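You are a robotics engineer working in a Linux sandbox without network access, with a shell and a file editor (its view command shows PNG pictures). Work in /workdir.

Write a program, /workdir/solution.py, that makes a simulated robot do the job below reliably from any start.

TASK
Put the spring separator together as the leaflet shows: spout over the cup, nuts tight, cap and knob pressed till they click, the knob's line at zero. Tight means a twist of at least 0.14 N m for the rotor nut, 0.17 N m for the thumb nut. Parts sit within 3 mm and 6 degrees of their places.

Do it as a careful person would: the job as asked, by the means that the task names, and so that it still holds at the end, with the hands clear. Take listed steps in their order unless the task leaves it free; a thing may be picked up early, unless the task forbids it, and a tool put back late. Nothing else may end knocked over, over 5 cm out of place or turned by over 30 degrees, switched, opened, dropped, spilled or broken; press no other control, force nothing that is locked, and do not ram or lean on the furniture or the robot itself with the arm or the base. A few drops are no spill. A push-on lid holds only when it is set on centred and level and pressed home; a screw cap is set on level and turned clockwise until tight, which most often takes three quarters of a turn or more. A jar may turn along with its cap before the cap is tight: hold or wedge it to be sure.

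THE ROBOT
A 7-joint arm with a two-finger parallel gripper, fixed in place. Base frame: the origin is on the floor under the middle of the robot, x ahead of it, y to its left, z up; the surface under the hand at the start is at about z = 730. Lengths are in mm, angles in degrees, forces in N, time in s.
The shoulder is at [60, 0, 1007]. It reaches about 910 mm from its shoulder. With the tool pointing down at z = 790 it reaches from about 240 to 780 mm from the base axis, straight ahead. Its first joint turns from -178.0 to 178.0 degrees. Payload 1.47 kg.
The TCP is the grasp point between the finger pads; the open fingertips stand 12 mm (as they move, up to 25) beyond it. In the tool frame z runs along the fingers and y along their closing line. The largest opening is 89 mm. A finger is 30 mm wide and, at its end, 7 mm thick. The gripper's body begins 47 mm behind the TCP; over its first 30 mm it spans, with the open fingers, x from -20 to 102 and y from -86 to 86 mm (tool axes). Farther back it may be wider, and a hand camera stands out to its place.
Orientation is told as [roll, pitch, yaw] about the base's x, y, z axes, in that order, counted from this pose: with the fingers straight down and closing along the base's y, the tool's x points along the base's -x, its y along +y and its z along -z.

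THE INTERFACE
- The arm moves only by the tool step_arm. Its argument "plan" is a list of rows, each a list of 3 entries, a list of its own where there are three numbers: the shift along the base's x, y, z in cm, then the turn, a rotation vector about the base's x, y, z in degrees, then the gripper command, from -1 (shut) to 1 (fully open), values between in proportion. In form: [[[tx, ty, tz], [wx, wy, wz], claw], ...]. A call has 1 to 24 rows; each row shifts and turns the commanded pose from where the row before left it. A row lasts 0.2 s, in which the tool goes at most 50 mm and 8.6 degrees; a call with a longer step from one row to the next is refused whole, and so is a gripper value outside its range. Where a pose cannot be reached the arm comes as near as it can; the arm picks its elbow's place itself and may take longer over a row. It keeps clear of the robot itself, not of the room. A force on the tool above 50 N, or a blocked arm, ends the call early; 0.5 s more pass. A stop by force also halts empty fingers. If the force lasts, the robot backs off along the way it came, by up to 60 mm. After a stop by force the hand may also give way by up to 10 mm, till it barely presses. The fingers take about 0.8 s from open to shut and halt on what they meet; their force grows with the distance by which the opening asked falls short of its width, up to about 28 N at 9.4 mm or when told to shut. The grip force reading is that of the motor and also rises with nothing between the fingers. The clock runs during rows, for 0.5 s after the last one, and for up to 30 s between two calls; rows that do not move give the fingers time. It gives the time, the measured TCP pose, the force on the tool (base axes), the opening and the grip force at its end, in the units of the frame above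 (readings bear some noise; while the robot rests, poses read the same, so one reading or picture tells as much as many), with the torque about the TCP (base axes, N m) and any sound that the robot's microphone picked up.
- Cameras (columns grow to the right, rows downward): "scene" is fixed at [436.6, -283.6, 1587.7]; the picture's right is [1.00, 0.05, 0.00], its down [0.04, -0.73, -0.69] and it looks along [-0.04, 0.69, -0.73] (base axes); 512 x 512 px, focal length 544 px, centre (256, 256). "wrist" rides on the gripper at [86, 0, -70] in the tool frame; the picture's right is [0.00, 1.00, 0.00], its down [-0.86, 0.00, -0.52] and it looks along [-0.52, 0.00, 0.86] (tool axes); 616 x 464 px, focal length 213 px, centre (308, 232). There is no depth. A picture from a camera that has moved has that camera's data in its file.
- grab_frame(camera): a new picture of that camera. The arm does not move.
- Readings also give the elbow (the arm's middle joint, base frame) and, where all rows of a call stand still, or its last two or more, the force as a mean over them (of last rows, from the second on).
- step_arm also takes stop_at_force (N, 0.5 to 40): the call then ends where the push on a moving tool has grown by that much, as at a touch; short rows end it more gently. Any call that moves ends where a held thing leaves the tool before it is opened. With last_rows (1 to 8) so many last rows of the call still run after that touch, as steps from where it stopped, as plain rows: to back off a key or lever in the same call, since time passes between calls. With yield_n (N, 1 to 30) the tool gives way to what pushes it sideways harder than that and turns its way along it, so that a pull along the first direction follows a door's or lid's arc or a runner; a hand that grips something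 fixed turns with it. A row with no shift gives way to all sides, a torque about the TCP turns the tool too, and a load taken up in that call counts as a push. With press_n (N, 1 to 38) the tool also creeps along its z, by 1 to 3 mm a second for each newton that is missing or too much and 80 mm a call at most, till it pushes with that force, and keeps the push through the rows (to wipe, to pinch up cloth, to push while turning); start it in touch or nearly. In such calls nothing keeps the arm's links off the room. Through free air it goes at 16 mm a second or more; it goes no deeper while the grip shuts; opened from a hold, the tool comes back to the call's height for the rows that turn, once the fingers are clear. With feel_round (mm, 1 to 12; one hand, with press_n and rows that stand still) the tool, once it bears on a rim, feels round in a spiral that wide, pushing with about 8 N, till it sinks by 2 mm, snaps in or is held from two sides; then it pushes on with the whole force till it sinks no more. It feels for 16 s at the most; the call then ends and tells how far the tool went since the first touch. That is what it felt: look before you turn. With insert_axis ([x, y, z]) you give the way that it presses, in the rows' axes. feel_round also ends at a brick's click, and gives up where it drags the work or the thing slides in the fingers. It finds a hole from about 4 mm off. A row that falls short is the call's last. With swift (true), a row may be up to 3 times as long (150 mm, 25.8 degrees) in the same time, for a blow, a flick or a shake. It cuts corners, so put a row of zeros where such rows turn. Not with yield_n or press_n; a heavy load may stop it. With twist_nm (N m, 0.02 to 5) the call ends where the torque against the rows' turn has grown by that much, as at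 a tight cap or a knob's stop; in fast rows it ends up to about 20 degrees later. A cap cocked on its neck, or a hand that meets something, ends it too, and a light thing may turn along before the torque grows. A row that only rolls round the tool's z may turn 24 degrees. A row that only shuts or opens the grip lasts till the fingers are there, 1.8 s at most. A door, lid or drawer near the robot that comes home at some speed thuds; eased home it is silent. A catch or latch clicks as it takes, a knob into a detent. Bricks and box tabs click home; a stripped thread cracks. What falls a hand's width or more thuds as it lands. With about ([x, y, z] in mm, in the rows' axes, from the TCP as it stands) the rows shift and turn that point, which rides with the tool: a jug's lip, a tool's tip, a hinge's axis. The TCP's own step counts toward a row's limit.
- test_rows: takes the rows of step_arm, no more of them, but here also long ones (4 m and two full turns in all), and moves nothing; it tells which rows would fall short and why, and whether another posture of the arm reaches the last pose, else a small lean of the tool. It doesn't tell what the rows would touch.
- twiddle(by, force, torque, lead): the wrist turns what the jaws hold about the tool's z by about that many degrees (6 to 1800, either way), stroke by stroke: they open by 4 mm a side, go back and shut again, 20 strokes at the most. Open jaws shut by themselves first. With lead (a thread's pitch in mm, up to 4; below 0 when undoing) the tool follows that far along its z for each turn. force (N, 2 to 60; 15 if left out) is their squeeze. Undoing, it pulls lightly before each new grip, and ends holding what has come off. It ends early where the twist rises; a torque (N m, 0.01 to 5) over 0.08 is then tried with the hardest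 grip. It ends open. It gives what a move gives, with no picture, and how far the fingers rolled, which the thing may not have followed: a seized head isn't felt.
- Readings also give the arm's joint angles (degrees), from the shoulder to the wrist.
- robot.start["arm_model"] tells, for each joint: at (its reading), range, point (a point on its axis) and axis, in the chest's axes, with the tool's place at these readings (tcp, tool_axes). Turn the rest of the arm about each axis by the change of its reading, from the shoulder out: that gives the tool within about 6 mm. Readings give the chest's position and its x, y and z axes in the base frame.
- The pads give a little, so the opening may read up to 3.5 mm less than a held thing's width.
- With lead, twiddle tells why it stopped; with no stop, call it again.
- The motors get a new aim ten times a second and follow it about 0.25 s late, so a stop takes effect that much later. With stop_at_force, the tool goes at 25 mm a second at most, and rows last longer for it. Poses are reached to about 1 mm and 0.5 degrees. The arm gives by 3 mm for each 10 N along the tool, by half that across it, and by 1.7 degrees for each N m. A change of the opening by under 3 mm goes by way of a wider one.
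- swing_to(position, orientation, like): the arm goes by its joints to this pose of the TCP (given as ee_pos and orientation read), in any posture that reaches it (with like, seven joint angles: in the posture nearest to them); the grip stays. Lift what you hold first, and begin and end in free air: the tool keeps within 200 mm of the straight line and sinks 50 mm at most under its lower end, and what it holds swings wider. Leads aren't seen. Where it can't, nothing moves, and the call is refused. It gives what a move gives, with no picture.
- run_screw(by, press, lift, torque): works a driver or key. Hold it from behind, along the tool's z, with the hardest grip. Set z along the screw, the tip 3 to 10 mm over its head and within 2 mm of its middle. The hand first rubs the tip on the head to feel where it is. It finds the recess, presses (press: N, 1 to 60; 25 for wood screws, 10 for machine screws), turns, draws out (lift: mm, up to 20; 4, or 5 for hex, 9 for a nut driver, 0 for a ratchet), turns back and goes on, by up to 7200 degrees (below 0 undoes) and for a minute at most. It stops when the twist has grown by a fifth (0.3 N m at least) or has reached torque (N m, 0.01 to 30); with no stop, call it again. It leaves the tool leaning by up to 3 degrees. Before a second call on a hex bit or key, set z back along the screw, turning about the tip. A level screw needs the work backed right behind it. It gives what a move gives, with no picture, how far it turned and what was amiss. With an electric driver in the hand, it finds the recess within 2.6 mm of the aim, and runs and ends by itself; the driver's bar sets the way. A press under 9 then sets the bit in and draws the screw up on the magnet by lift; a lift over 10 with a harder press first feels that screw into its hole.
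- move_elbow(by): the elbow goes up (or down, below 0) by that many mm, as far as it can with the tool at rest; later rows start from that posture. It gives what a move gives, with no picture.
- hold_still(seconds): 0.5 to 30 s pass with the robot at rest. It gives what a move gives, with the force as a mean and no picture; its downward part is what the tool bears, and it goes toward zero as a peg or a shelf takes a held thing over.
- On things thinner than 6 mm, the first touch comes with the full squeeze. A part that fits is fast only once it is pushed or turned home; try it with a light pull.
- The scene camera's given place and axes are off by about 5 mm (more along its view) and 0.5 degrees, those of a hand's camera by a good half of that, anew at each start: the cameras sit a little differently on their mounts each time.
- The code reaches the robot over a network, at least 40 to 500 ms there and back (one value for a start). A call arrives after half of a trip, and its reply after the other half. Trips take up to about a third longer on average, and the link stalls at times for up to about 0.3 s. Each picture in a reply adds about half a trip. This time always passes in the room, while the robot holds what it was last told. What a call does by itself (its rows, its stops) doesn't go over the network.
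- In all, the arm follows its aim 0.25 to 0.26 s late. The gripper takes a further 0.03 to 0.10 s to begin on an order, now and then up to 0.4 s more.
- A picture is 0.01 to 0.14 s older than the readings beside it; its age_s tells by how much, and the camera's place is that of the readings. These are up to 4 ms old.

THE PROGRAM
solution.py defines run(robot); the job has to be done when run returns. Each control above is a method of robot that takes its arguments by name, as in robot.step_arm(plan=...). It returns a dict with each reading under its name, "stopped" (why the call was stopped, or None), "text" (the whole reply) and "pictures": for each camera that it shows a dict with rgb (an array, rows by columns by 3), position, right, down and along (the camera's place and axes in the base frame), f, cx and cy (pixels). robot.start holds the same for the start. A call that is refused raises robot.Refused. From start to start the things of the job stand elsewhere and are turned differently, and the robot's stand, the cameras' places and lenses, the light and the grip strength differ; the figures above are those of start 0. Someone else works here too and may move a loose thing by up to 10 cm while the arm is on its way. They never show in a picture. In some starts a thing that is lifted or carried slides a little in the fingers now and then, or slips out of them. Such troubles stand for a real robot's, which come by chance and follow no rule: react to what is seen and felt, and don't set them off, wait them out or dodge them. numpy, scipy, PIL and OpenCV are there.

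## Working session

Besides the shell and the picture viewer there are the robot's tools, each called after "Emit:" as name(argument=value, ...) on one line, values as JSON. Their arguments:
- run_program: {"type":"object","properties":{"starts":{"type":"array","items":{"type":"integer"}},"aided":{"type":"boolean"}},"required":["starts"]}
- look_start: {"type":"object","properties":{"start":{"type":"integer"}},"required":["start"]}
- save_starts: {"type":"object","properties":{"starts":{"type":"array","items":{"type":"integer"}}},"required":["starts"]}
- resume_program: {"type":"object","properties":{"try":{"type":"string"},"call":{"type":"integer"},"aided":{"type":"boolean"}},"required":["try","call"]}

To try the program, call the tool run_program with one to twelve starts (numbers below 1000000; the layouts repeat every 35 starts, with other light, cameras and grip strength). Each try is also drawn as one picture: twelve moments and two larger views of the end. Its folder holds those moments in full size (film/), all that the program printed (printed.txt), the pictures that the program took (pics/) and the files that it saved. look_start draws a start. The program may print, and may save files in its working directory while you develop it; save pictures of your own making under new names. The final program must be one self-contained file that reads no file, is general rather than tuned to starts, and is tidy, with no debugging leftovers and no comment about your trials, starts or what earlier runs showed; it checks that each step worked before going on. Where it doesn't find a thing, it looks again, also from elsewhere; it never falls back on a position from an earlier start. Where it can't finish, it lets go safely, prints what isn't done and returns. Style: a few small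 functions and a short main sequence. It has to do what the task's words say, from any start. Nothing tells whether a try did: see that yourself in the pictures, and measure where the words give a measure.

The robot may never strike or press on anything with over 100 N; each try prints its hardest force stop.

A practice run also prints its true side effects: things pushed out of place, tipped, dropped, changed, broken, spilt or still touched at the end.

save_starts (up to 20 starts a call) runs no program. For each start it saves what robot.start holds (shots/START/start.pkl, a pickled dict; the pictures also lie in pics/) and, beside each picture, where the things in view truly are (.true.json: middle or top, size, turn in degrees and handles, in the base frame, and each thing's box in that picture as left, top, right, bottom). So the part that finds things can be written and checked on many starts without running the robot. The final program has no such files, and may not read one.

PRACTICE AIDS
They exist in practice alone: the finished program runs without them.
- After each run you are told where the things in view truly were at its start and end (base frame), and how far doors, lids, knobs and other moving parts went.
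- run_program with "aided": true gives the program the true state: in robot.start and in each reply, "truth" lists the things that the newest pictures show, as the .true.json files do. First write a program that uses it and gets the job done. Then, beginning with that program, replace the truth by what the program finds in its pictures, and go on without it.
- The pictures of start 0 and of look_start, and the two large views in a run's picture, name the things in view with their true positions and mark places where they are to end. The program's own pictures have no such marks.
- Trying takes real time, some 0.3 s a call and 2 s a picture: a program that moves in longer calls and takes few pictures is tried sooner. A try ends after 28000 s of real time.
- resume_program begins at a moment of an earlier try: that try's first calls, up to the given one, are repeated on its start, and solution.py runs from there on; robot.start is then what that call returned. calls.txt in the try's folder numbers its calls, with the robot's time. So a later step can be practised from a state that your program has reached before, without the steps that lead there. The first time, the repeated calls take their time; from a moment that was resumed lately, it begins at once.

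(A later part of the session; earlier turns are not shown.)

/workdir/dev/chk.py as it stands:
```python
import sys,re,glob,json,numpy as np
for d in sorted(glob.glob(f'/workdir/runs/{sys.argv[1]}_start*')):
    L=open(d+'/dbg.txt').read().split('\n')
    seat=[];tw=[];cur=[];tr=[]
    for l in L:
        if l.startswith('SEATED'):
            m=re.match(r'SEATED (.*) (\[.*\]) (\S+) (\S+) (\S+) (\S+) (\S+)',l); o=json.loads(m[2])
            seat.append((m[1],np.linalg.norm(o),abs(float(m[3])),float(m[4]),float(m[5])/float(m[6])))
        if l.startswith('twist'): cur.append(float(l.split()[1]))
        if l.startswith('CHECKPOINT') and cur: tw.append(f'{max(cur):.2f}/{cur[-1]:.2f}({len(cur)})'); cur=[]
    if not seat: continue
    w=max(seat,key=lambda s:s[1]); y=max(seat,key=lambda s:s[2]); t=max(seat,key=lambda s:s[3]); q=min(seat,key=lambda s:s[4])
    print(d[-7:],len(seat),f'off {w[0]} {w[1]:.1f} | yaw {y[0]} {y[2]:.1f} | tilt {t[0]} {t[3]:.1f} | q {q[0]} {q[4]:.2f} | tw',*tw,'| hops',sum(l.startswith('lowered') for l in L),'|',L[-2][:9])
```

Emit:
run_program(starts=[68,69,70,71,72,73,74,75,93,95,98,100], aided=false)

```text
start 68: the program ran to its end; ended at 1231 s after 695 calls; force stops 0; side effects: none; picture: runs/022_start68/film.png
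truly, at the start (base frame, mm): spacer ring middle [348.0, 359.0, 735.0], turned -108.0 degrees; rotor middle [328.0, 546.0, 743.0], turned -38.0 degrees; rotor paddle middle [462.0, 269.0, 749.0], turned 51.0 degrees; rotor paddle middle [487.0, 249.0, 749.0], turned 51.0 degrees; rotor paddle middle [512.0, 228.0, 749.0], turned 51.0 degrees; rotor paddle middle [536.0, 208.0, 749.0], turned 51.0 degrees; liner ring middle [195.0, 591.0, 750.0], turned 150.0 degrees; catch cup middle [534.0, 307.0, 750.0], turned -49.0 degrees; separator drum middle [377.0, 767.0, 774.0], turned -153.0 degrees; drum lid middle [747.0, 451.0, 744.0], turned 30.0 degrees; hopper middle [747.0, 280.0, 756.0], turned -41.0 degrees; rotor nut middle [220.0, 474.0, 741.0], turned -124.0 degrees; thumb nut middle [587.0, 351.0, 738.0], turned 26.0 degrees; thumb nut middle [650.0, 365.0, 738.0], turned 45.0 degrees; hopper cap middle [609.0, 248.0, 742.0], turned -94.0 degrees; speed knob middle [656.0, 157.0, 738.0], turned -63.0 degrees
truly, at the end (base frame, mm): rotor middle [545.0, 523.0, 806.0], turned -135.0 degrees; rotor paddle middle [566.0, 502.0, 812.0], turned -44.0 degrees; liner ring middle [544.0, 524.0, 800.0], turned 165.0 degrees; catch cup middle [472.0, 451.0, 766.0], turned -36.0 degrees; separator drum middle [529.0, 508.0, 824.0], turned -45.0 degrees; drum lid middle [544.0, 522.0, 877.0], turned -45.0 degrees; hopper middle [545.0, 522.0, 904.0], turned -12.0 degrees; thumb nut middle [496.0, 571.0, 882.0], turned 25.0 degrees; thumb nut middle [592.0, 475.0, 882.0], turned 77.0 degrees; hopper cap middle [544.0, 521.0, 937.0], turned -79.0 degrees; speed knob middle [513.0, 407.0, 755.0], turned -45.0 degrees; separator base middle [519.0, 498.0, 808.0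], turned -45.0 degrees; paddle rest middle [505.0, 234.0, 736.0], turned -38.0 degrees
paddle: it has slipped out
the separator is together

start 69: the program ran to its end; ended at 1084 s after 583 calls; force stops 0; side effects: none; picture: runs/022_start69/film.png
truly, at the start (base frame, mm): spacer ring middle [260.0, 488.0, 735.0], turned -127.0 degrees; rotor middle [200.0, 583.0, 743.0], turned 13.0 degrees; rotor paddle middle [355.0, 276.0, 749.0], turned 65.0 degrees; rotor paddle middle [383.0, 263.0, 749.0], turned 65.0 degrees; rotor paddle middle [412.0, 249.0, 749.0], turned 65.0 degrees; rotor paddle middle [441.0, 236.0, 749.0], turned 65.0 degrees; liner ring middle [192.0, 805.0, 750.0], turned -108.0 degrees; catch cup middle [494.0, 355.0, 750.0], turned -49.0 degrees; separator drum middle [352.0, 664.0, 774.0], turned -141.0 degrees; drum lid middle [704.0, 451.0, 744.0], turned -153.0 degrees; hopper middle [646.0, 243.0, 756.0], turned -46.0 degrees; rotor nut middle [145.0, 674.0, 741.0], turned -156.0 degrees; thumb nut middle [556.0, 421.0, 738.0], turned 169.0 degrees; thumb nut middle [596.0, 297.0, 738.0], turned -87.0 degrees; hopper cap middle [535.0, 248.0, 742.0], turned -57.0 degrees; speed knob middle [618.0, 348.0, 738.0], turned -25.0 degrees
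truly, at the end (base frame, mm): rotor middle [474.0, 524.0, 806.0], turned 44.0 degrees; rotor paddle middle [452.0, 503.0, 812.0], turned 45.0 degrees; liner ring middle [474.0, 524.0, 800.0], turned -126.0 degrees; catch cup middle [401.0, 451.0, 766.0], turned -49.0 degrees; separator drum middle [459.0, 509.0, 824.0], turned -45.0 degrees; drum lid middle [473.0, 524.0, 877.0], turned 135.0 degrees; hopper middle [473.0, 524.0, 904.0], turned -29.0 degrees; thumb nut middle [425.0, 571.0, 882.0], turned 99.0 degrees; thumb nut middle [522.0, 475.0, 882.0], turned -11.0 degrees; hopper cap middle [473.0, 524.0, 937.0], turned -42.0 degrees; speed knob middle [443.0, 407.0, 755.0], turned -45.0 degrees; separator base middle [448.0, 498.0, 808.0], turned -45.0 degrees; paddle rest middle [398.0, 256.0, 736.0], turned -25.0 degrees; separator leaflet middle [539.0, 767.0, 863.0], turned -52.0 degrees
truly, parts that move: brown mailer right inner wall turns from 90 (shut) to 0 (open) degrees: 0 at the start, 0 to 0 on the way, 0 at the end; brown mailer right back ear turns from 90 (shut) to 0 (open) degrees: 0 at the start, 0 to 0 on the way, 0 at the end
the separator is together

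start 70: the program ran to its end; ended at 1079 s after 592 calls; force stops 0; side effects: none; picture: runs/022_start70/film.png
truly, at the start (base frame, mm): spacer ring middle [137.0, 445.0, 735.0], turned -168.0 degrees; rotor middle [237.0, 615.0, 743.0], turned -148.0 degrees; rotor paddle middle [323.0, 230.0, 749.0], turned 50.0 degrees; rotor paddle middle [347.0, 209.0, 749.0], turned 50.0 degrees; rotor paddle middle [372.0, 189.0, 749.0], turned 50.0 degrees; rotor paddle middle [396.0, 168.0, 749.0], turned 50.0 degrees; liner ring middle [91.0, 677.0, 750.0], turned 150.0 degrees; catch cup middle [393.0, 306.0, 750.0], turned 94.0 degrees; separator drum middle [187.0, 799.0, 774.0], turned -128.0 degrees; drum lid middle [661.0, 379.0, 744.0], turned 177.0 degrees; hopper middle [584.0, 257.0, 756.0], turned -43.0 degrees; rotor nut middle [31.0, 562.0, 741.0], turned -153.0 degrees; thumb nut middle [486.0, 369.0, 738.0], turned 100.0 degrees; thumb nut middle [507.0, 425.0, 738.0], turned 177.0 degrees; hopper cap middle [483.0, 217.0, 742.0], turned 30.0 degrees; speed knob middle [529.0, 318.0, 738.0], turned -46.0 degrees
truly, at the end (base frame, mm): rotor middle [403.0, 524.0, 806.0], turned -136.0 degrees; rotor paddle middle [381.0, 503.0, 812.0], turned 44.0 degrees; liner ring middle [403.0, 523.0, 800.0], turned 150.0 degrees; catch cup middle [331.0, 451.0, 766.0], turned 110.0 degrees; separator drum middle [387.0, 508.0, 824.0], turned -45.0 degrees; drum lid middle [402.0, 523.0, 877.0], turned 135.0 degrees; hopper middle [402.0, 523.0, 904.0], turned -12.0 degrees; rotor nut middle [403.0, 523.0, 830.0], turned -122.0 degrees; thumb nut middle [355.0, 571.0, 882.0], turned 80.0 degrees; thumb nut middle [451.0, 475.0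, 882.0], turned -141.0 degrees; hopper cap middle [402.0, 523.0, 936.0], turned 60.0 degrees; speed knob middle [372.0, 407.0, 755.0], turned -46.0 degrees; separator base middle [377.0, 498.0, 808.0], turned -45.0 degrees; paddle rest middle [356.0, 202.0, 736.0], turned -39.0 degrees
the separator is together

start 71: the program ran to its end; ended at 1252 s after 636 calls; force stops 0; side effects: none; picture: runs/022_start71/film.png
truly, at the start (base frame, mm): spacer ring middle [237.0, 549.0, 735.0], turned -21.0 degrees; rotor middle [220.0, 770.0, 743.0], turned 20.0 degrees; rotor paddle middle [325.0, 284.0, 749.0], turned 27.0 degrees; rotor paddle middle [339.0, 255.0, 749.0], turned 27.0 degrees; rotor paddle middle [354.0, 227.0, 749.0], turned 27.0 degrees; rotor paddle middle [369.0, 198.0, 749.0], turned 27.0 degrees; liner ring middle [100.0, 622.0, 750.0], turned 27.0 degrees; catch cup middle [460.0, 292.0, 750.0], turned -123.0 degrees; separator drum middle [350.0, 706.0, 774.0], turned 135.0 degrees; drum lid middle [681.0, 392.0, 744.0], turned -36.0 degrees; hopper middle [623.0, 240.0, 756.0], turned -48.0 degrees; rotor nut middle [215.0, 498.0, 741.0], turned 88.0 degrees; thumb nut middle [539.0, 358.0, 738.0], turned -33.0 degrees; thumb nut middle [592.0, 317.0, 738.0], turned 23.0 degrees; hopper cap middle [513.0, 232.0, 742.0], turned -35.0 degrees; speed knob middle [472.0, 81.0, 738.0], turned -68.0 degrees
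truly, at the end (base frame, mm): rotor middle [438.0, 488.0, 806.0], turned 45.0 degrees; rotor paddle middle [417.0, 466.0, 812.0], turned 45.0 degrees; liner ring middle [438.0, 488.0, 800.0], turned 39.0 degrees; catch cup middle [367.0, 416.0, 766.0], turned -107.0 degrees; separator drum middle [423.0, 472.0, 824.0], turned -44.0 degrees; drum lid middle [438.0, 488.0, 877.0], turned -45.0 degrees; hopper middle [437.0, 489.0, 904.0], turned -33.0 degrees; rotor nut middle [438.0, 488.0, 830.0], turned 88.0 degrees; thumb nut middle [390.0, 536.0, 882.0], turned -32.0 degrees; thumb nut middle [486.0, 440.0, 882.0], turned 18.0 degrees; hopper cap middle [438.0, 489.0, 937.0], turned -20.0 degrees; speed knob middle [407.0, 372.0, 755.0], turned -46.0 degrees; separator base middle [413.0, 463.0, 808.0], turned -45.0 degrees; paddle rest middle [347.0, 241.0, 736.0], turned -63.0 degrees
liner: it has slipped out
the separator is together

start 72: the program ran to its end; ended at 1424 s after 686 calls; force stops 0; side effects: none; picture: runs/022_start72/film.png
truly, at the start (base frame, mm): spacer ring middle [309.0, 622.0, 735.0], turned -44.0 degrees; rotor middle [330.0, 429.0, 743.0], turned -138.0 degrees; rotor paddle middle [394.0, 360.0, 749.0], turned 27.0 degrees; rotor paddle middle [409.0, 331.0, 749.0], turned 27.0 degrees; rotor paddle middle [423.0, 303.0, 749.0], turned 27.0 degrees; rotor paddle middle [438.0, 274.0, 749.0], turned 27.0 degrees; liner ring middle [118.0, 704.0, 750.0], turned 87.0 degrees; catch cup middle [465.0, 398.0, 750.0], turned -44.0 degrees; separator drum middle [342.0, 759.0, 774.0], turned -60.0 degrees; drum lid middle [678.0, 514.0, 744.0], turned -26.0 degrees; hopper middle [625.0, 377.0,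 756.0], turned -42.0 degrees; rotor nut middle [182.0, 562.0, 741.0], turned 63.0 degrees; thumb nut middle [515.0, 436.0, 738.0], turned -25.0 degrees; thumb nut middle [555.0, 414.0, 738.0], turned -33.0 degrees; hopper cap middle [526.0, 325.0, 742.0], turned -34.0 degrees; speed knob middle [589.0, 281.0, 738.0], turned 169.0 degrees
truly, at the end (base frame, mm): rotor middle [474.0, 594.0, 806.0], turned -135.0 degrees; rotor paddle middle [453.0, 572.0, 812.0], turned 45.0 degrees; liner ring middle [473.0, 594.0, 800.0], turned 88.0 degrees; catch cup middle [401.0, 522.0, 766.0], turned -44.0 degrees; separator drum middle [459.0, 578.0, 824.0], turned -46.0 degrees; drum lid middle [474.0, 594.0, 877.0], turned -45.0 degrees; hopper middle [474.0, 594.0, 904.0], turned -11.0 degrees; rotor nut middle [474.0, 594.0, 830.0], turned 78.0 degrees; thumb nut middle [522.0, 546.0, 882.0], turned -28.0 degrees; thumb nut middle [426.0, 642.0, 882.0], turned -2.0 degrees; hopper cap middle [474.0, 594.0, 937.0], turned -4.0 degrees; speed knob middle [443.0, 478.0, 755.0], turned -45.0 degrees; separator base middle [448.0, 569.0, 808.0], turned -45.0 degrees; paddle rest middle [417.0, 316.0, 736.0], turned -63.0 degrees
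the separator is together

start 73: the program ran to its end; ended at 1294 s after 673 calls; force stops 0; side effects: none; picture: runs/022_start73/film.png
truly, at the start (base frame, mm): spacer ring middle [330.0, 357.0, 735.0], turned -27.0 degrees; rotor middle [342.0, 212.0, 743.0], turned 9.0 degrees; rotor paddle middle [461.0, 35.0, 749.0], turned 41.0 degrees; rotor paddle middle [482.0, 11.0, 749.0], turned 41.0 degrees; rotor paddle middle [503.0, -13.0, 749.0], turned 41.0 degrees; rotor paddle middle [524.0, -37.0, 749.0], turned 41.0 degrees; liner ring middle [220.0, 632.0, 750.0], turned 55.0 degrees; catch cup middle [448.0, 119.0, 750.0], turned -39.0 degrees; separator drum middle [349.0, 508.0, 774.0], turned 45.0 degrees; drum lid middle [749.0, 238.0, 744.0], turned -45.0 degrees; hopper middle [691.0, 88.0, 756.0], turned -51.0 degrees; rotor nut middle [127.0, 363.0, 741.0], turned -139.0 degrees; thumb nut middle [642.0, 218.0, 738.0], turned -153.0 degrees; thumb nut middle [576.0, 191.0, 738.0], turned -31.0 degrees; hopper cap middle [581.0, 80.0, 742.0], turned -40.0 degrees; speed knob middle [614.0, 5.0, 738.0], turned -10.0 degrees
truly, at the end (base frame, mm): rotor middle [509.0, 347.0, 806.0], turned -46.0 degrees; rotor paddle middle [488.0, 368.0, 812.0], turned 134.0 degrees; rotor paddle middle [487.0, 326.0, 812.0], turned 45.0 degrees; liner ring middle [508.0, 346.0, 800.0], turned -11.0 degrees; catch cup middle [437.0, 275.0, 766.0], turned -23.0 degrees; separator drum middle [494.0, 331.0, 824.0], turned -44.0 degrees; drum lid middle [508.0, 347.0, 877.0], turned -45.0 degrees; hopper middle [508.0, 348.0, 904.0], turned -21.0 degrees; rotor nut middle [509.0, 347.0, 830.0], turned -167.0 degrees; thumb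 nut middle [461.0, 395.0, 882.0], turned -156.0 degrees; thumb nut middle [557.0, 299.0, 882.0], turned -9.0 degrees; hopper cap middle [508.0, 348.0, 937.0], turned -11.0 degrees; speed knob middle [478.0, 231.0, 755.0], turned -44.0 degrees; separator base middle [483.0, 321.0, 808.0], turned -45.0 degrees; paddle rest middle [492.0, 0.0, 736.0], turned -49.0 degrees
paddle: it has slipped out
liner: it is not where it was
the separator is together

start 74: the program ran to its end; ended at 1167 s after 637 calls; force stops 0; side effects: none; picture: runs/022_start74/film.png
truly, at the start (base frame, mm): spacer ring middle [207.0, 380.0, 735.0], turned 0.0 degrees; rotor middle [173.0, 598.0, 743.0], turned -33.0 degrees; rotor paddle middle [272.0, 325.0, 749.0], turned 47.0 degrees; rotor paddle middle [296.0, 303.0, 749.0], turned 47.0 degrees; rotor paddle middle [319.0, 281.0, 749.0], turned 47.0 degrees; rotor paddle middle [343.0, 260.0, 749.0], turned 47.0 degrees; liner ring middle [89.0, 708.0, 750.0], turned 104.0 degrees; catch cup middle [416.0, 336.0, 750.0], turned -55.0 degrees; separator drum middle [260.0, 756.0, 774.0], turned 57.0 degrees; drum lid middle [579.0, 470.0, 744.0], turned -128.0 degrees; hopper middle [393.0, 205.0, 756.0], turned -155.0 degrees; rotor nut middle [64.0, 525.0, 741.0], turned -170.0 degrees; thumb nut middle [455.0, 406.0, 738.0], turned 141.0 degrees; thumb nut middle [474.0, 368.0, 738.0], turned -45.0 degrees; hopper cap middle [494.0, 307.0, 742.0], turned -46.0 degrees; speed knob middle [439.0, 271.0, 738.0], turned -67.0 degrees
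truly, at the end (base frame, mm): rotor middle [367.0, 559.0, 806.0], turned -46.0 degrees; liner ring middle [368.0, 558.0, 800.0], turned 104.0 degrees; catch cup middle [295.0, 487.0, 766.0], turned -53.0 degrees; separator drum middle [352.0, 543.0, 824.0], turned -44.0 degrees; drum lid middle [367.0, 559.0, 877.0], turned -45.0 degrees; hopper middle [368.0, 559.0, 904.0], turned -126.0 degrees; thumb nut middle [416.0, 511.0, 882.0], turned 164.0 degrees; thumb nut middle [319.0, 607.0, 882.0], turned -119.0 degrees; hopper cap middle [368.0, 559.0, 937.0], turned -16.0 degrees; speed knob middle [336.0, 443.0, 755.0], turned -45.0 degrees; separator base middle [342.0, 533.0, 808.0], turned -45.0 degrees; paddle rest middle [307.0, 293.0, 736.0], turned -42.0 degrees
cup: it is not where it was
the separator is together

start 75: the program ran to its end; ended at 1246 s after 695 calls; force stops 0; side effects: none; picture: runs/022_start75/film.png
truly, at the start (base frame, mm): spacer ring middle [238.0, 477.0, 735.0], turned -179.0 degrees; rotor middle [287.0, 586.0, 743.0], turned 155.0 degrees; rotor paddle middle [482.0, 268.0, 749.0], turned 23.0 degrees; rotor paddle middle [494.0, 239.0, 749.0], turned 23.0 degrees; rotor paddle middle [507.0, 209.0, 749.0], turned 23.0 degrees; rotor paddle middle [520.0, 180.0, 749.0], turned 23.0 degrees; liner ring middle [197.0, 700.0, 750.0], turned -58.0 degrees; catch cup middle [390.0, 368.0, 750.0], turned 16.0 degrees; separator drum middle [393.0, 737.0, 774.0], turned -94.0 degrees; drum lid middle [728.0, 457.0, 744.0], turned -11.0 degrees; hopper middle [698.0, 284.0, 756.0], turned -135.0 degrees; rotor nut middle [88.0, 643.0, 741.0], turned -145.0 degrees; thumb nut middle [497.0, 376.0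, 738.0], turned -38.0 degrees; thumb nut middle [572.0, 431.0, 738.0], turned -46.0 degrees; hopper cap middle [557.0, 320.0, 742.0], turned -47.0 degrees; speed knob middle [603.0, 279.0, 738.0], turned 36.0 degrees
truly, at the end (base frame, mm): rotor middle [509.0, 559.0, 806.0], turned 134.0 degrees; rotor paddle middle [488.0, 537.0, 812.0], turned 45.0 degrees; rotor paddle middle [488.0, 581.0, 812.0], turned 135.0 degrees; liner ring middle [509.0, 559.0, 800.0], turned -58.0 degrees; catch cup middle [436.0, 487.0, 766.0], turned 15.0 degrees; separator drum middle [493.0, 543.0, 824.0], turned -45.0 degrees; drum lid middle [509.0, 559.0, 877.0], turned -45.0 degrees; hopper middle [508.0, 559.0, 904.0], turned -120.0 degrees; thumb nut middle [557.0, 511.0, 882.0], turned -88.0 degrees; thumb nut middle [461.0, 607.0, 882.0], turned -63.0 degrees; hopper cap middle [508.0, 559.0, 937.0], turned -32.0 degrees; speed knob middle [478.0, 443.0, 755.0], turned -45.0 degrees; separator base middle [483.0, 533.0, 808.0], turned -45.0 degrees; paddle rest middle [501.0, 224.0, 736.0], turned -67.0 degrees
the separator is together

start 93: the program ran to its end; ended at 1053 s after 591 calls; force stops 0; side effects: none; picture: runs/022_start93/film.png
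truly, at the start (base frame, mm): spacer ring middle [166.0, 440.0, 735.0], turned 55.0 degrees; rotor middle [265.0, 553.0, 743.0], turned -51.0 degrees; rotor paddle middle [450.0, 237.0, 749.0], turned 50.0 degrees; rotor paddle middle [474.0, 216.0, 749.0], turned 50.0 degrees; rotor paddle middle [498.0, 195.0, 749.0], turned 50.0 degrees; rotor paddle middle [523.0, 175.0, 749.0], turned 50.0 degrees; liner ring middle [153.0, 647.0, 750.0], turned 87.0 degrees; catch cup middle [404.0, 322.0, 750.0], turned 174.0 degrees; separator drum middle [336.0, 724.0, 774.0], turned -92.0 degrees; drum lid middle [708.0, 414.0, 744.0], turned 3.0 degrees; hopper middle [643.0, 265.0, 756.0], turned 132.0 degrees; rotor nut middle [148.0, 493.0, 741.0], turned 162.0 degrees; thumb nut middle [538.0, 370.0, 738.0], turned -179.0 degrees; thumb nut middle [502.0, 326.0, 738.0], turned -23.0 degrees; hopper cap middle [569.0, 221.0, 742.0], turned -39.0 degrees; speed knob middle [621.0, 183.0, 738.0], turned -81.0 degrees
truly, at the end (base frame, mm): rotor middle [474.0, 523.0, 806.0], turned -45.0 degrees; rotor paddle middle [452.0, 502.0, 812.0], turned 45.0 degrees; rotor paddle middle [495.0, 502.0, 812.0], turned -45.0 degrees; rotor paddle middle [453.0, 545.0, 812.0], turned 135.0 degrees; liner ring middle [474.0, 524.0, 800.0], turned 87.0 degrees; catch cup middle [401.0, 451.0, 766.0], turned 173.0 degrees; separator drum middle [458.0, 508.0, 824.0], turned -46.0 degrees; drum lid middle [473.0, 524.0, 877.0], turned -46.0 degrees; hopper middle [473.0, 524.0, 904.0], turned 147.0 degrees; rotor nut middle [473.0, 523.0, 830.0], turned -167.0 degrees; thumb nut middle [522.0, 475.0, 882.0], turned -170.0 degrees; thumb nut middle [425.0, 572.0, 882.0],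 turned -23.0 degrees; hopper cap middle [473.0, 524.0, 937.0], turned -24.0 degrees; speed knob middle [442.0, 407.0, 755.0], turned -45.0 degrees; separator base middle [448.0, 498.0, 808.0], turned -45.0 degrees; paddle rest middle [483.0, 207.0, 736.0], turned -39.0 degrees
the separator is together

start 95: the program ran to its end; ended at 1313 s after 673 calls; force stops 0; side effects: none; picture: runs/022_start95/film.png
truly, at the start (base frame, mm): spacer ring middle [305.0, 454.0, 735.0], turned 116.0 degrees; rotor middle [396.0, 363.0, 743.0], turned 111.0 degrees; rotor paddle middle [492.0, 234.0, 749.0], turned 52.0 degrees; rotor paddle middle [517.0, 214.0, 749.0], turned 52.0 degrees; rotor paddle middle [543.0, 195.0, 749.0], turned 52.0 degrees; rotor paddle middle [568.0, 175.0, 749.0], turned 52.0 degrees; liner ring middle [235.0, 626.0, 750.0], turned 118.0 degrees; catch cup middle [572.0, 320.0, 750.0], turned -139.0 degrees; separator drum middle [332.0, 797.0, 774.0], turned 89.0 degrees; drum lid middle [767.0, 386.0, 744.0], turned -53.0 degrees; hopper middle [692.0, 280.0, 756.0], turned -47.0 degrees; rotor nut middle [314.0, 514.0, 741.0], turned -9.0 degrees; thumb nut middle [593.0, 391.0, 738.0], turned -46.0 degrees; thumb nut middle [662.0, 450.0, 738.0], turned -43.0 degrees; hopper cap middle [617.0, 248.0, 742.0], turned -41.0 degrees; speed knob middle [670.0, 344.0, 738.0], turned -30.0 degrees
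truly, at the end (base frame, mm): rotor middle [544.0, 524.0, 806.0], turned 45.0 degrees; liner ring middle [543.0, 523.0, 800.0], turned 134.0 degrees; catch cup middle [471.0, 451.0, 766.0], turned -135.0 degrees; separator drum middle [528.0, 507.0, 824.0], turned -42.0 degrees; drum lid middle [543.0, 523.0, 877.0], turned -45.0 degrees; hopper middle [543.0, 523.0, 904.0], turned -33.0 degrees; thumb nut middle [592.0, 476.0, 882.0], turned -159.0 degrees; thumb nut middle [495.0, 571.0, 882.0], turned -101.0 degrees; hopper cap middle [543.0, 523.0, 937.0], turned -27.0 degrees; speed knob middle [513.0, 407.0, 755.0], turned -46.0 degrees; separator base middle [518.0, 498.0, 808.0], turned -45.0 degrees; paddle rest middle [530.0, 204.0, 736.0], turned -38.0 degrees; separator leaflet middle [740.0, 692.0, 863.0], turned -43.0 degrees
the separator is together

start 98: the program ran to its end; ended at 1090 s after 587 calls; force stops 0; side effects: none; picture: runs/022_start98/film.png
truly, at the start (base frame, mm): spacer ring middle [35.0, 467.0, 735.0], turned -167.0 degrees; rotor middle [190.0, 363.0, 743.0], turned 39.0 degrees; rotor paddle middle [237.0, 254.0, 749.0], turned 62.0 degrees; rotor paddle middle [265.0, 239.0, 749.0], turned 62.0 degrees; rotor paddle middle [294.0, 224.0, 749.0], turned 62.0 degrees; rotor paddle middle [322.0, 209.0, 749.0], turned 62.0 degrees; liner ring middle [136.0, 611.0, 750.0], turned -20.0 degrees; catch cup middle [341.0, 341.0, 750.0], turned -42.0 degrees; separator drum middle [226.0, 758.0, 774.0], turned -158.0 degrees; drum lid middle [554.0, 424.0, 744.0], turned 7.0 degrees; hopper middle [505.0, 272.0, 756.0], turned -45.0 degrees; rotor nut middle [41.0, 558.0, 741.0], turned 18.0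 degrees; thumb nut middle [402.0, 382.0, 738.0], turned -14.0 degrees; thumb nut middle [459.0, 336.0, 738.0], turned -56.0 degrees; hopper cap middle [384.0, 248.0, 742.0], turned -61.0 degrees; speed knob middle [394.0, 154.0, 738.0], turned 94.0 degrees
truly, at the end (base frame, mm): rotor middle [332.0, 524.0, 806.0], turned 44.0 degrees; rotor paddle middle [353.0, 502.0, 812.0], turned -46.0 degrees; rotor paddle middle [310.0, 502.0, 812.0], turned 45.0 degrees; liner ring middle [332.0, 524.0, 800.0], turned -20.0 degrees; catch cup middle [260.0, 452.0, 766.0], turned -17.0 degrees; separator drum middle [317.0, 509.0, 824.0], turned -45.0 degrees; drum lid middle [332.0, 524.0, 877.0], turned -45.0 degrees; hopper middle [331.0, 524.0, 904.0], turned -15.0 degrees; rotor nut middle [332.0, 523.0, 830.0], turned 48.0 degrees; thumb nut middle [284.0, 571.0, 882.0], turned -28.0 degrees; thumb nut middle [380.0, 475.0, 882.0], turned -66.0 degrees; hopper cap middle [331.0, 523.0, 937.0], turned -45.0 degrees; speed knob middle [301.0, 407.0, 755.0], turned -44.0 degrees; separator base middle [307.0, 498.0, 808.0], turned -45.0 degrees; paddle rest middle [279.0, 231.0, 736.0], turned -28.0 degrees
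the separator is together

start 100: the program ran to its end; ended at 1261 s after 683 calls; force stops 0; side effects: none; picture: runs/022_start100/film.png
truly, at the start (base frame, mm): spacer ring middle [227.0, 549.0, 735.0], turned -90.0 degrees; rotor middle [416.0, 352.0, 743.0], turned -135.0 degrees; rotor paddle middle [510.0, 202.0, 749.0], turned 47.0 degrees; rotor paddle middle [534.0, 180.0, 749.0], turned 47.0 degrees; rotor paddle middle [557.0, 158.0, 749.0], turned 47.0 degrees; rotor paddle middle [580.0, 136.0, 749.0], turned 47.0 degrees; liner ring middle [172.0, 646.0, 750.0], turned -163.0 degrees; catch cup middle [515.0, 299.0, 750.0], turned -32.0 degrees; separator drum middle [361.0, 745.0, 774.0], turned 107.0 degrees; drum lid middle [758.0, 426.0, 744.0], turned -34.0 degrees; hopper middle [717.0, 257.0, 756.0], turned -44.0 degrees; rotor nut middle [312.0, 498.0, 741.0], turned -69.0 degrees; thumb nut middle [576.0, 336.0, 738.0], turned -77.0 degrees; thumb nut middle [645.0, 298.0, 738.0], turned 136.0 degrees; hopper cap middle [592.0, 240.0, 742.0], turned -51.0 degrees; speed knob middle [668.0, 205.0, 738.0], turned 70.0 degrees
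truly, at the end (base frame, mm): rotor middle [544.0, 523.0, 806.0], turned -135.0 degrees; rotor paddle middle [523.0, 502.0, 812.0], turned 45.0 degrees; liner ring middle [544.0, 524.0, 800.0], turned 122.0 degrees; catch cup middle [472.0, 451.0, 766.0], turned -16.0 degrees; separator drum middle [529.0, 509.0, 824.0], turned -45.0 degrees; drum lid middle [544.0, 523.0, 877.0], turned -45.0 degrees; hopper middle [544.0, 522.0, 904.0], turned -14.0 degrees; thumb nut middle [592.0, 475.0, 882.0], turned -54.0 degrees; thumb nut middle [496.0, 571.0, 882.0], turned 140.0 degrees; hopper cap middle [544.0, 522.0, 936.0], turned -36.0 degrees; speed knob middle [513.0, 407.0, 755.0], turned -44.0 degrees; separator base middle [519.0, 498.0, 808.0], turned -45.0 degrees; paddle rest middle [549.0, 166.0, 736.0], turned -44.0 degrees; separator leaflet middle [736.0, 707.0, 863.0], turned -45.0 degrees
the separator is together
```

```bash
cd /workdir; wc -l src/*.py; dev/py chk.py 022 | tail -80
```

```text
  208 src/a_geometry.py
  134 src/b_kit.py
  156 src/c_vision.py
  242 src/d_finding.py
  173 src/e_arm.py
  126 src/f_plan.py
  230 src/g_bench.py
  284 src/h_handling.py
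  183 src/i_job.py
 1736 total
tart100 22 off cap 1.2 | yaw rotor 0.8 | tilt cap 1.3 | q paddle 0.00 | tw 0.27/0.19(4) 0.30/0.30(7) 0.31/0.21(19) 0.25/0.22(7) | hops 22 | real 1416
start68 21 off cup 2.1 | yaw knob 2.1 | tilt cap 1.1 | q paddle 0.00 | tw 0.29/0.29(6) 0.33/0.33(6) 0.27/0.22(12) 0.34/0.31(7) | hops 16 | real 1304
start69 22 off drum 1.5 | yaw knob 1.1 | tilt cap 1.4 | q paddle 0.00 | tw 0.35/0.22(4) 0.35/0.31(10) 0.30/0.27(15) 0.36/0.34(5) | hops 18 | real 1159
start70 22 off thumb nut 2.0 | yaw knob 0.7 | tilt cap 1.2 | q paddle 0.00 | tw 0.28/0.28(6) 0.26/0.26(8) 0.31/0.31(18) 0.35/0.33(8) | hops 17 | real 1146
start71 22 off drum 2.5 | yaw drum 0.7 | tilt liner 1.7 | q paddle 0.00 | tw 0.27/0.27(10) 0.29/0.29(6) 0.25/0.25(14) 0.30/0.24(12) | hops 16 | real 1258
start72 20 off cap 1.7 | yaw knob 0.2 | tilt cap 1.3 | q thumb nut 0.71 | tw 0.24/0.20(5) 0.28/0.28(4) 0.25/0.24(11) 0.30/0.27(5) | hops 16 | real 1488
start73 22 off drum 1.7 | yaw knob 1.9 | tilt drum 1.6 | q paddle 0.00 | tw 0.35/0.35(5) 0.29/0.28(4) 0.27/0.27(18) 0.38/0.29(6) | hops 17 | real 1265
start74 22 off cup 1.8 | yaw drum 0.9 | tilt cap 1.5 | q paddle 0.00 | tw 0.27/0.23(9) 0.26/0.22(8) 0.24/0.21(23) 0.34/0.26(17) | hops 16 | real 1249
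start75 21 off drum 1.5 | yaw lid 0.5 | tilt cap 0.8 | q paddle 0.00 | tw 0.26/0.23(9) 0.34/0.34(9) 0.28/0.27(18) 0.34/0.26(5) | hops 16 | real 1351
start93 22 off paddle 9.8 | yaw drum 0.8 | tilt cap 1.3 | q paddle 0.00 | tw 0.26/0.20(7) 0.27/0.27(4) 0.29/0.24(18) 0.25/0.21(19) | hops 18 | real 1146
start95 22 off drum 1.6 | yaw knob 2.0 | tilt rotor nut 1.1 | q paddle 0.00 | tw 0.29/0.29(3) 0.27/0.26(8) 0.32/0.21(17) 0.31/0.23(9) | hops 28 | real 1408
start98 22 off drum 2.0 | yaw lid 0.5 | tilt cap 1.1 | q paddle 0.00 | tw 0.23/0.23(4) 0.26/0.26(7) 0.32/0.32(17) 0.34/0.28(3) | hops 21 | real 1139
```

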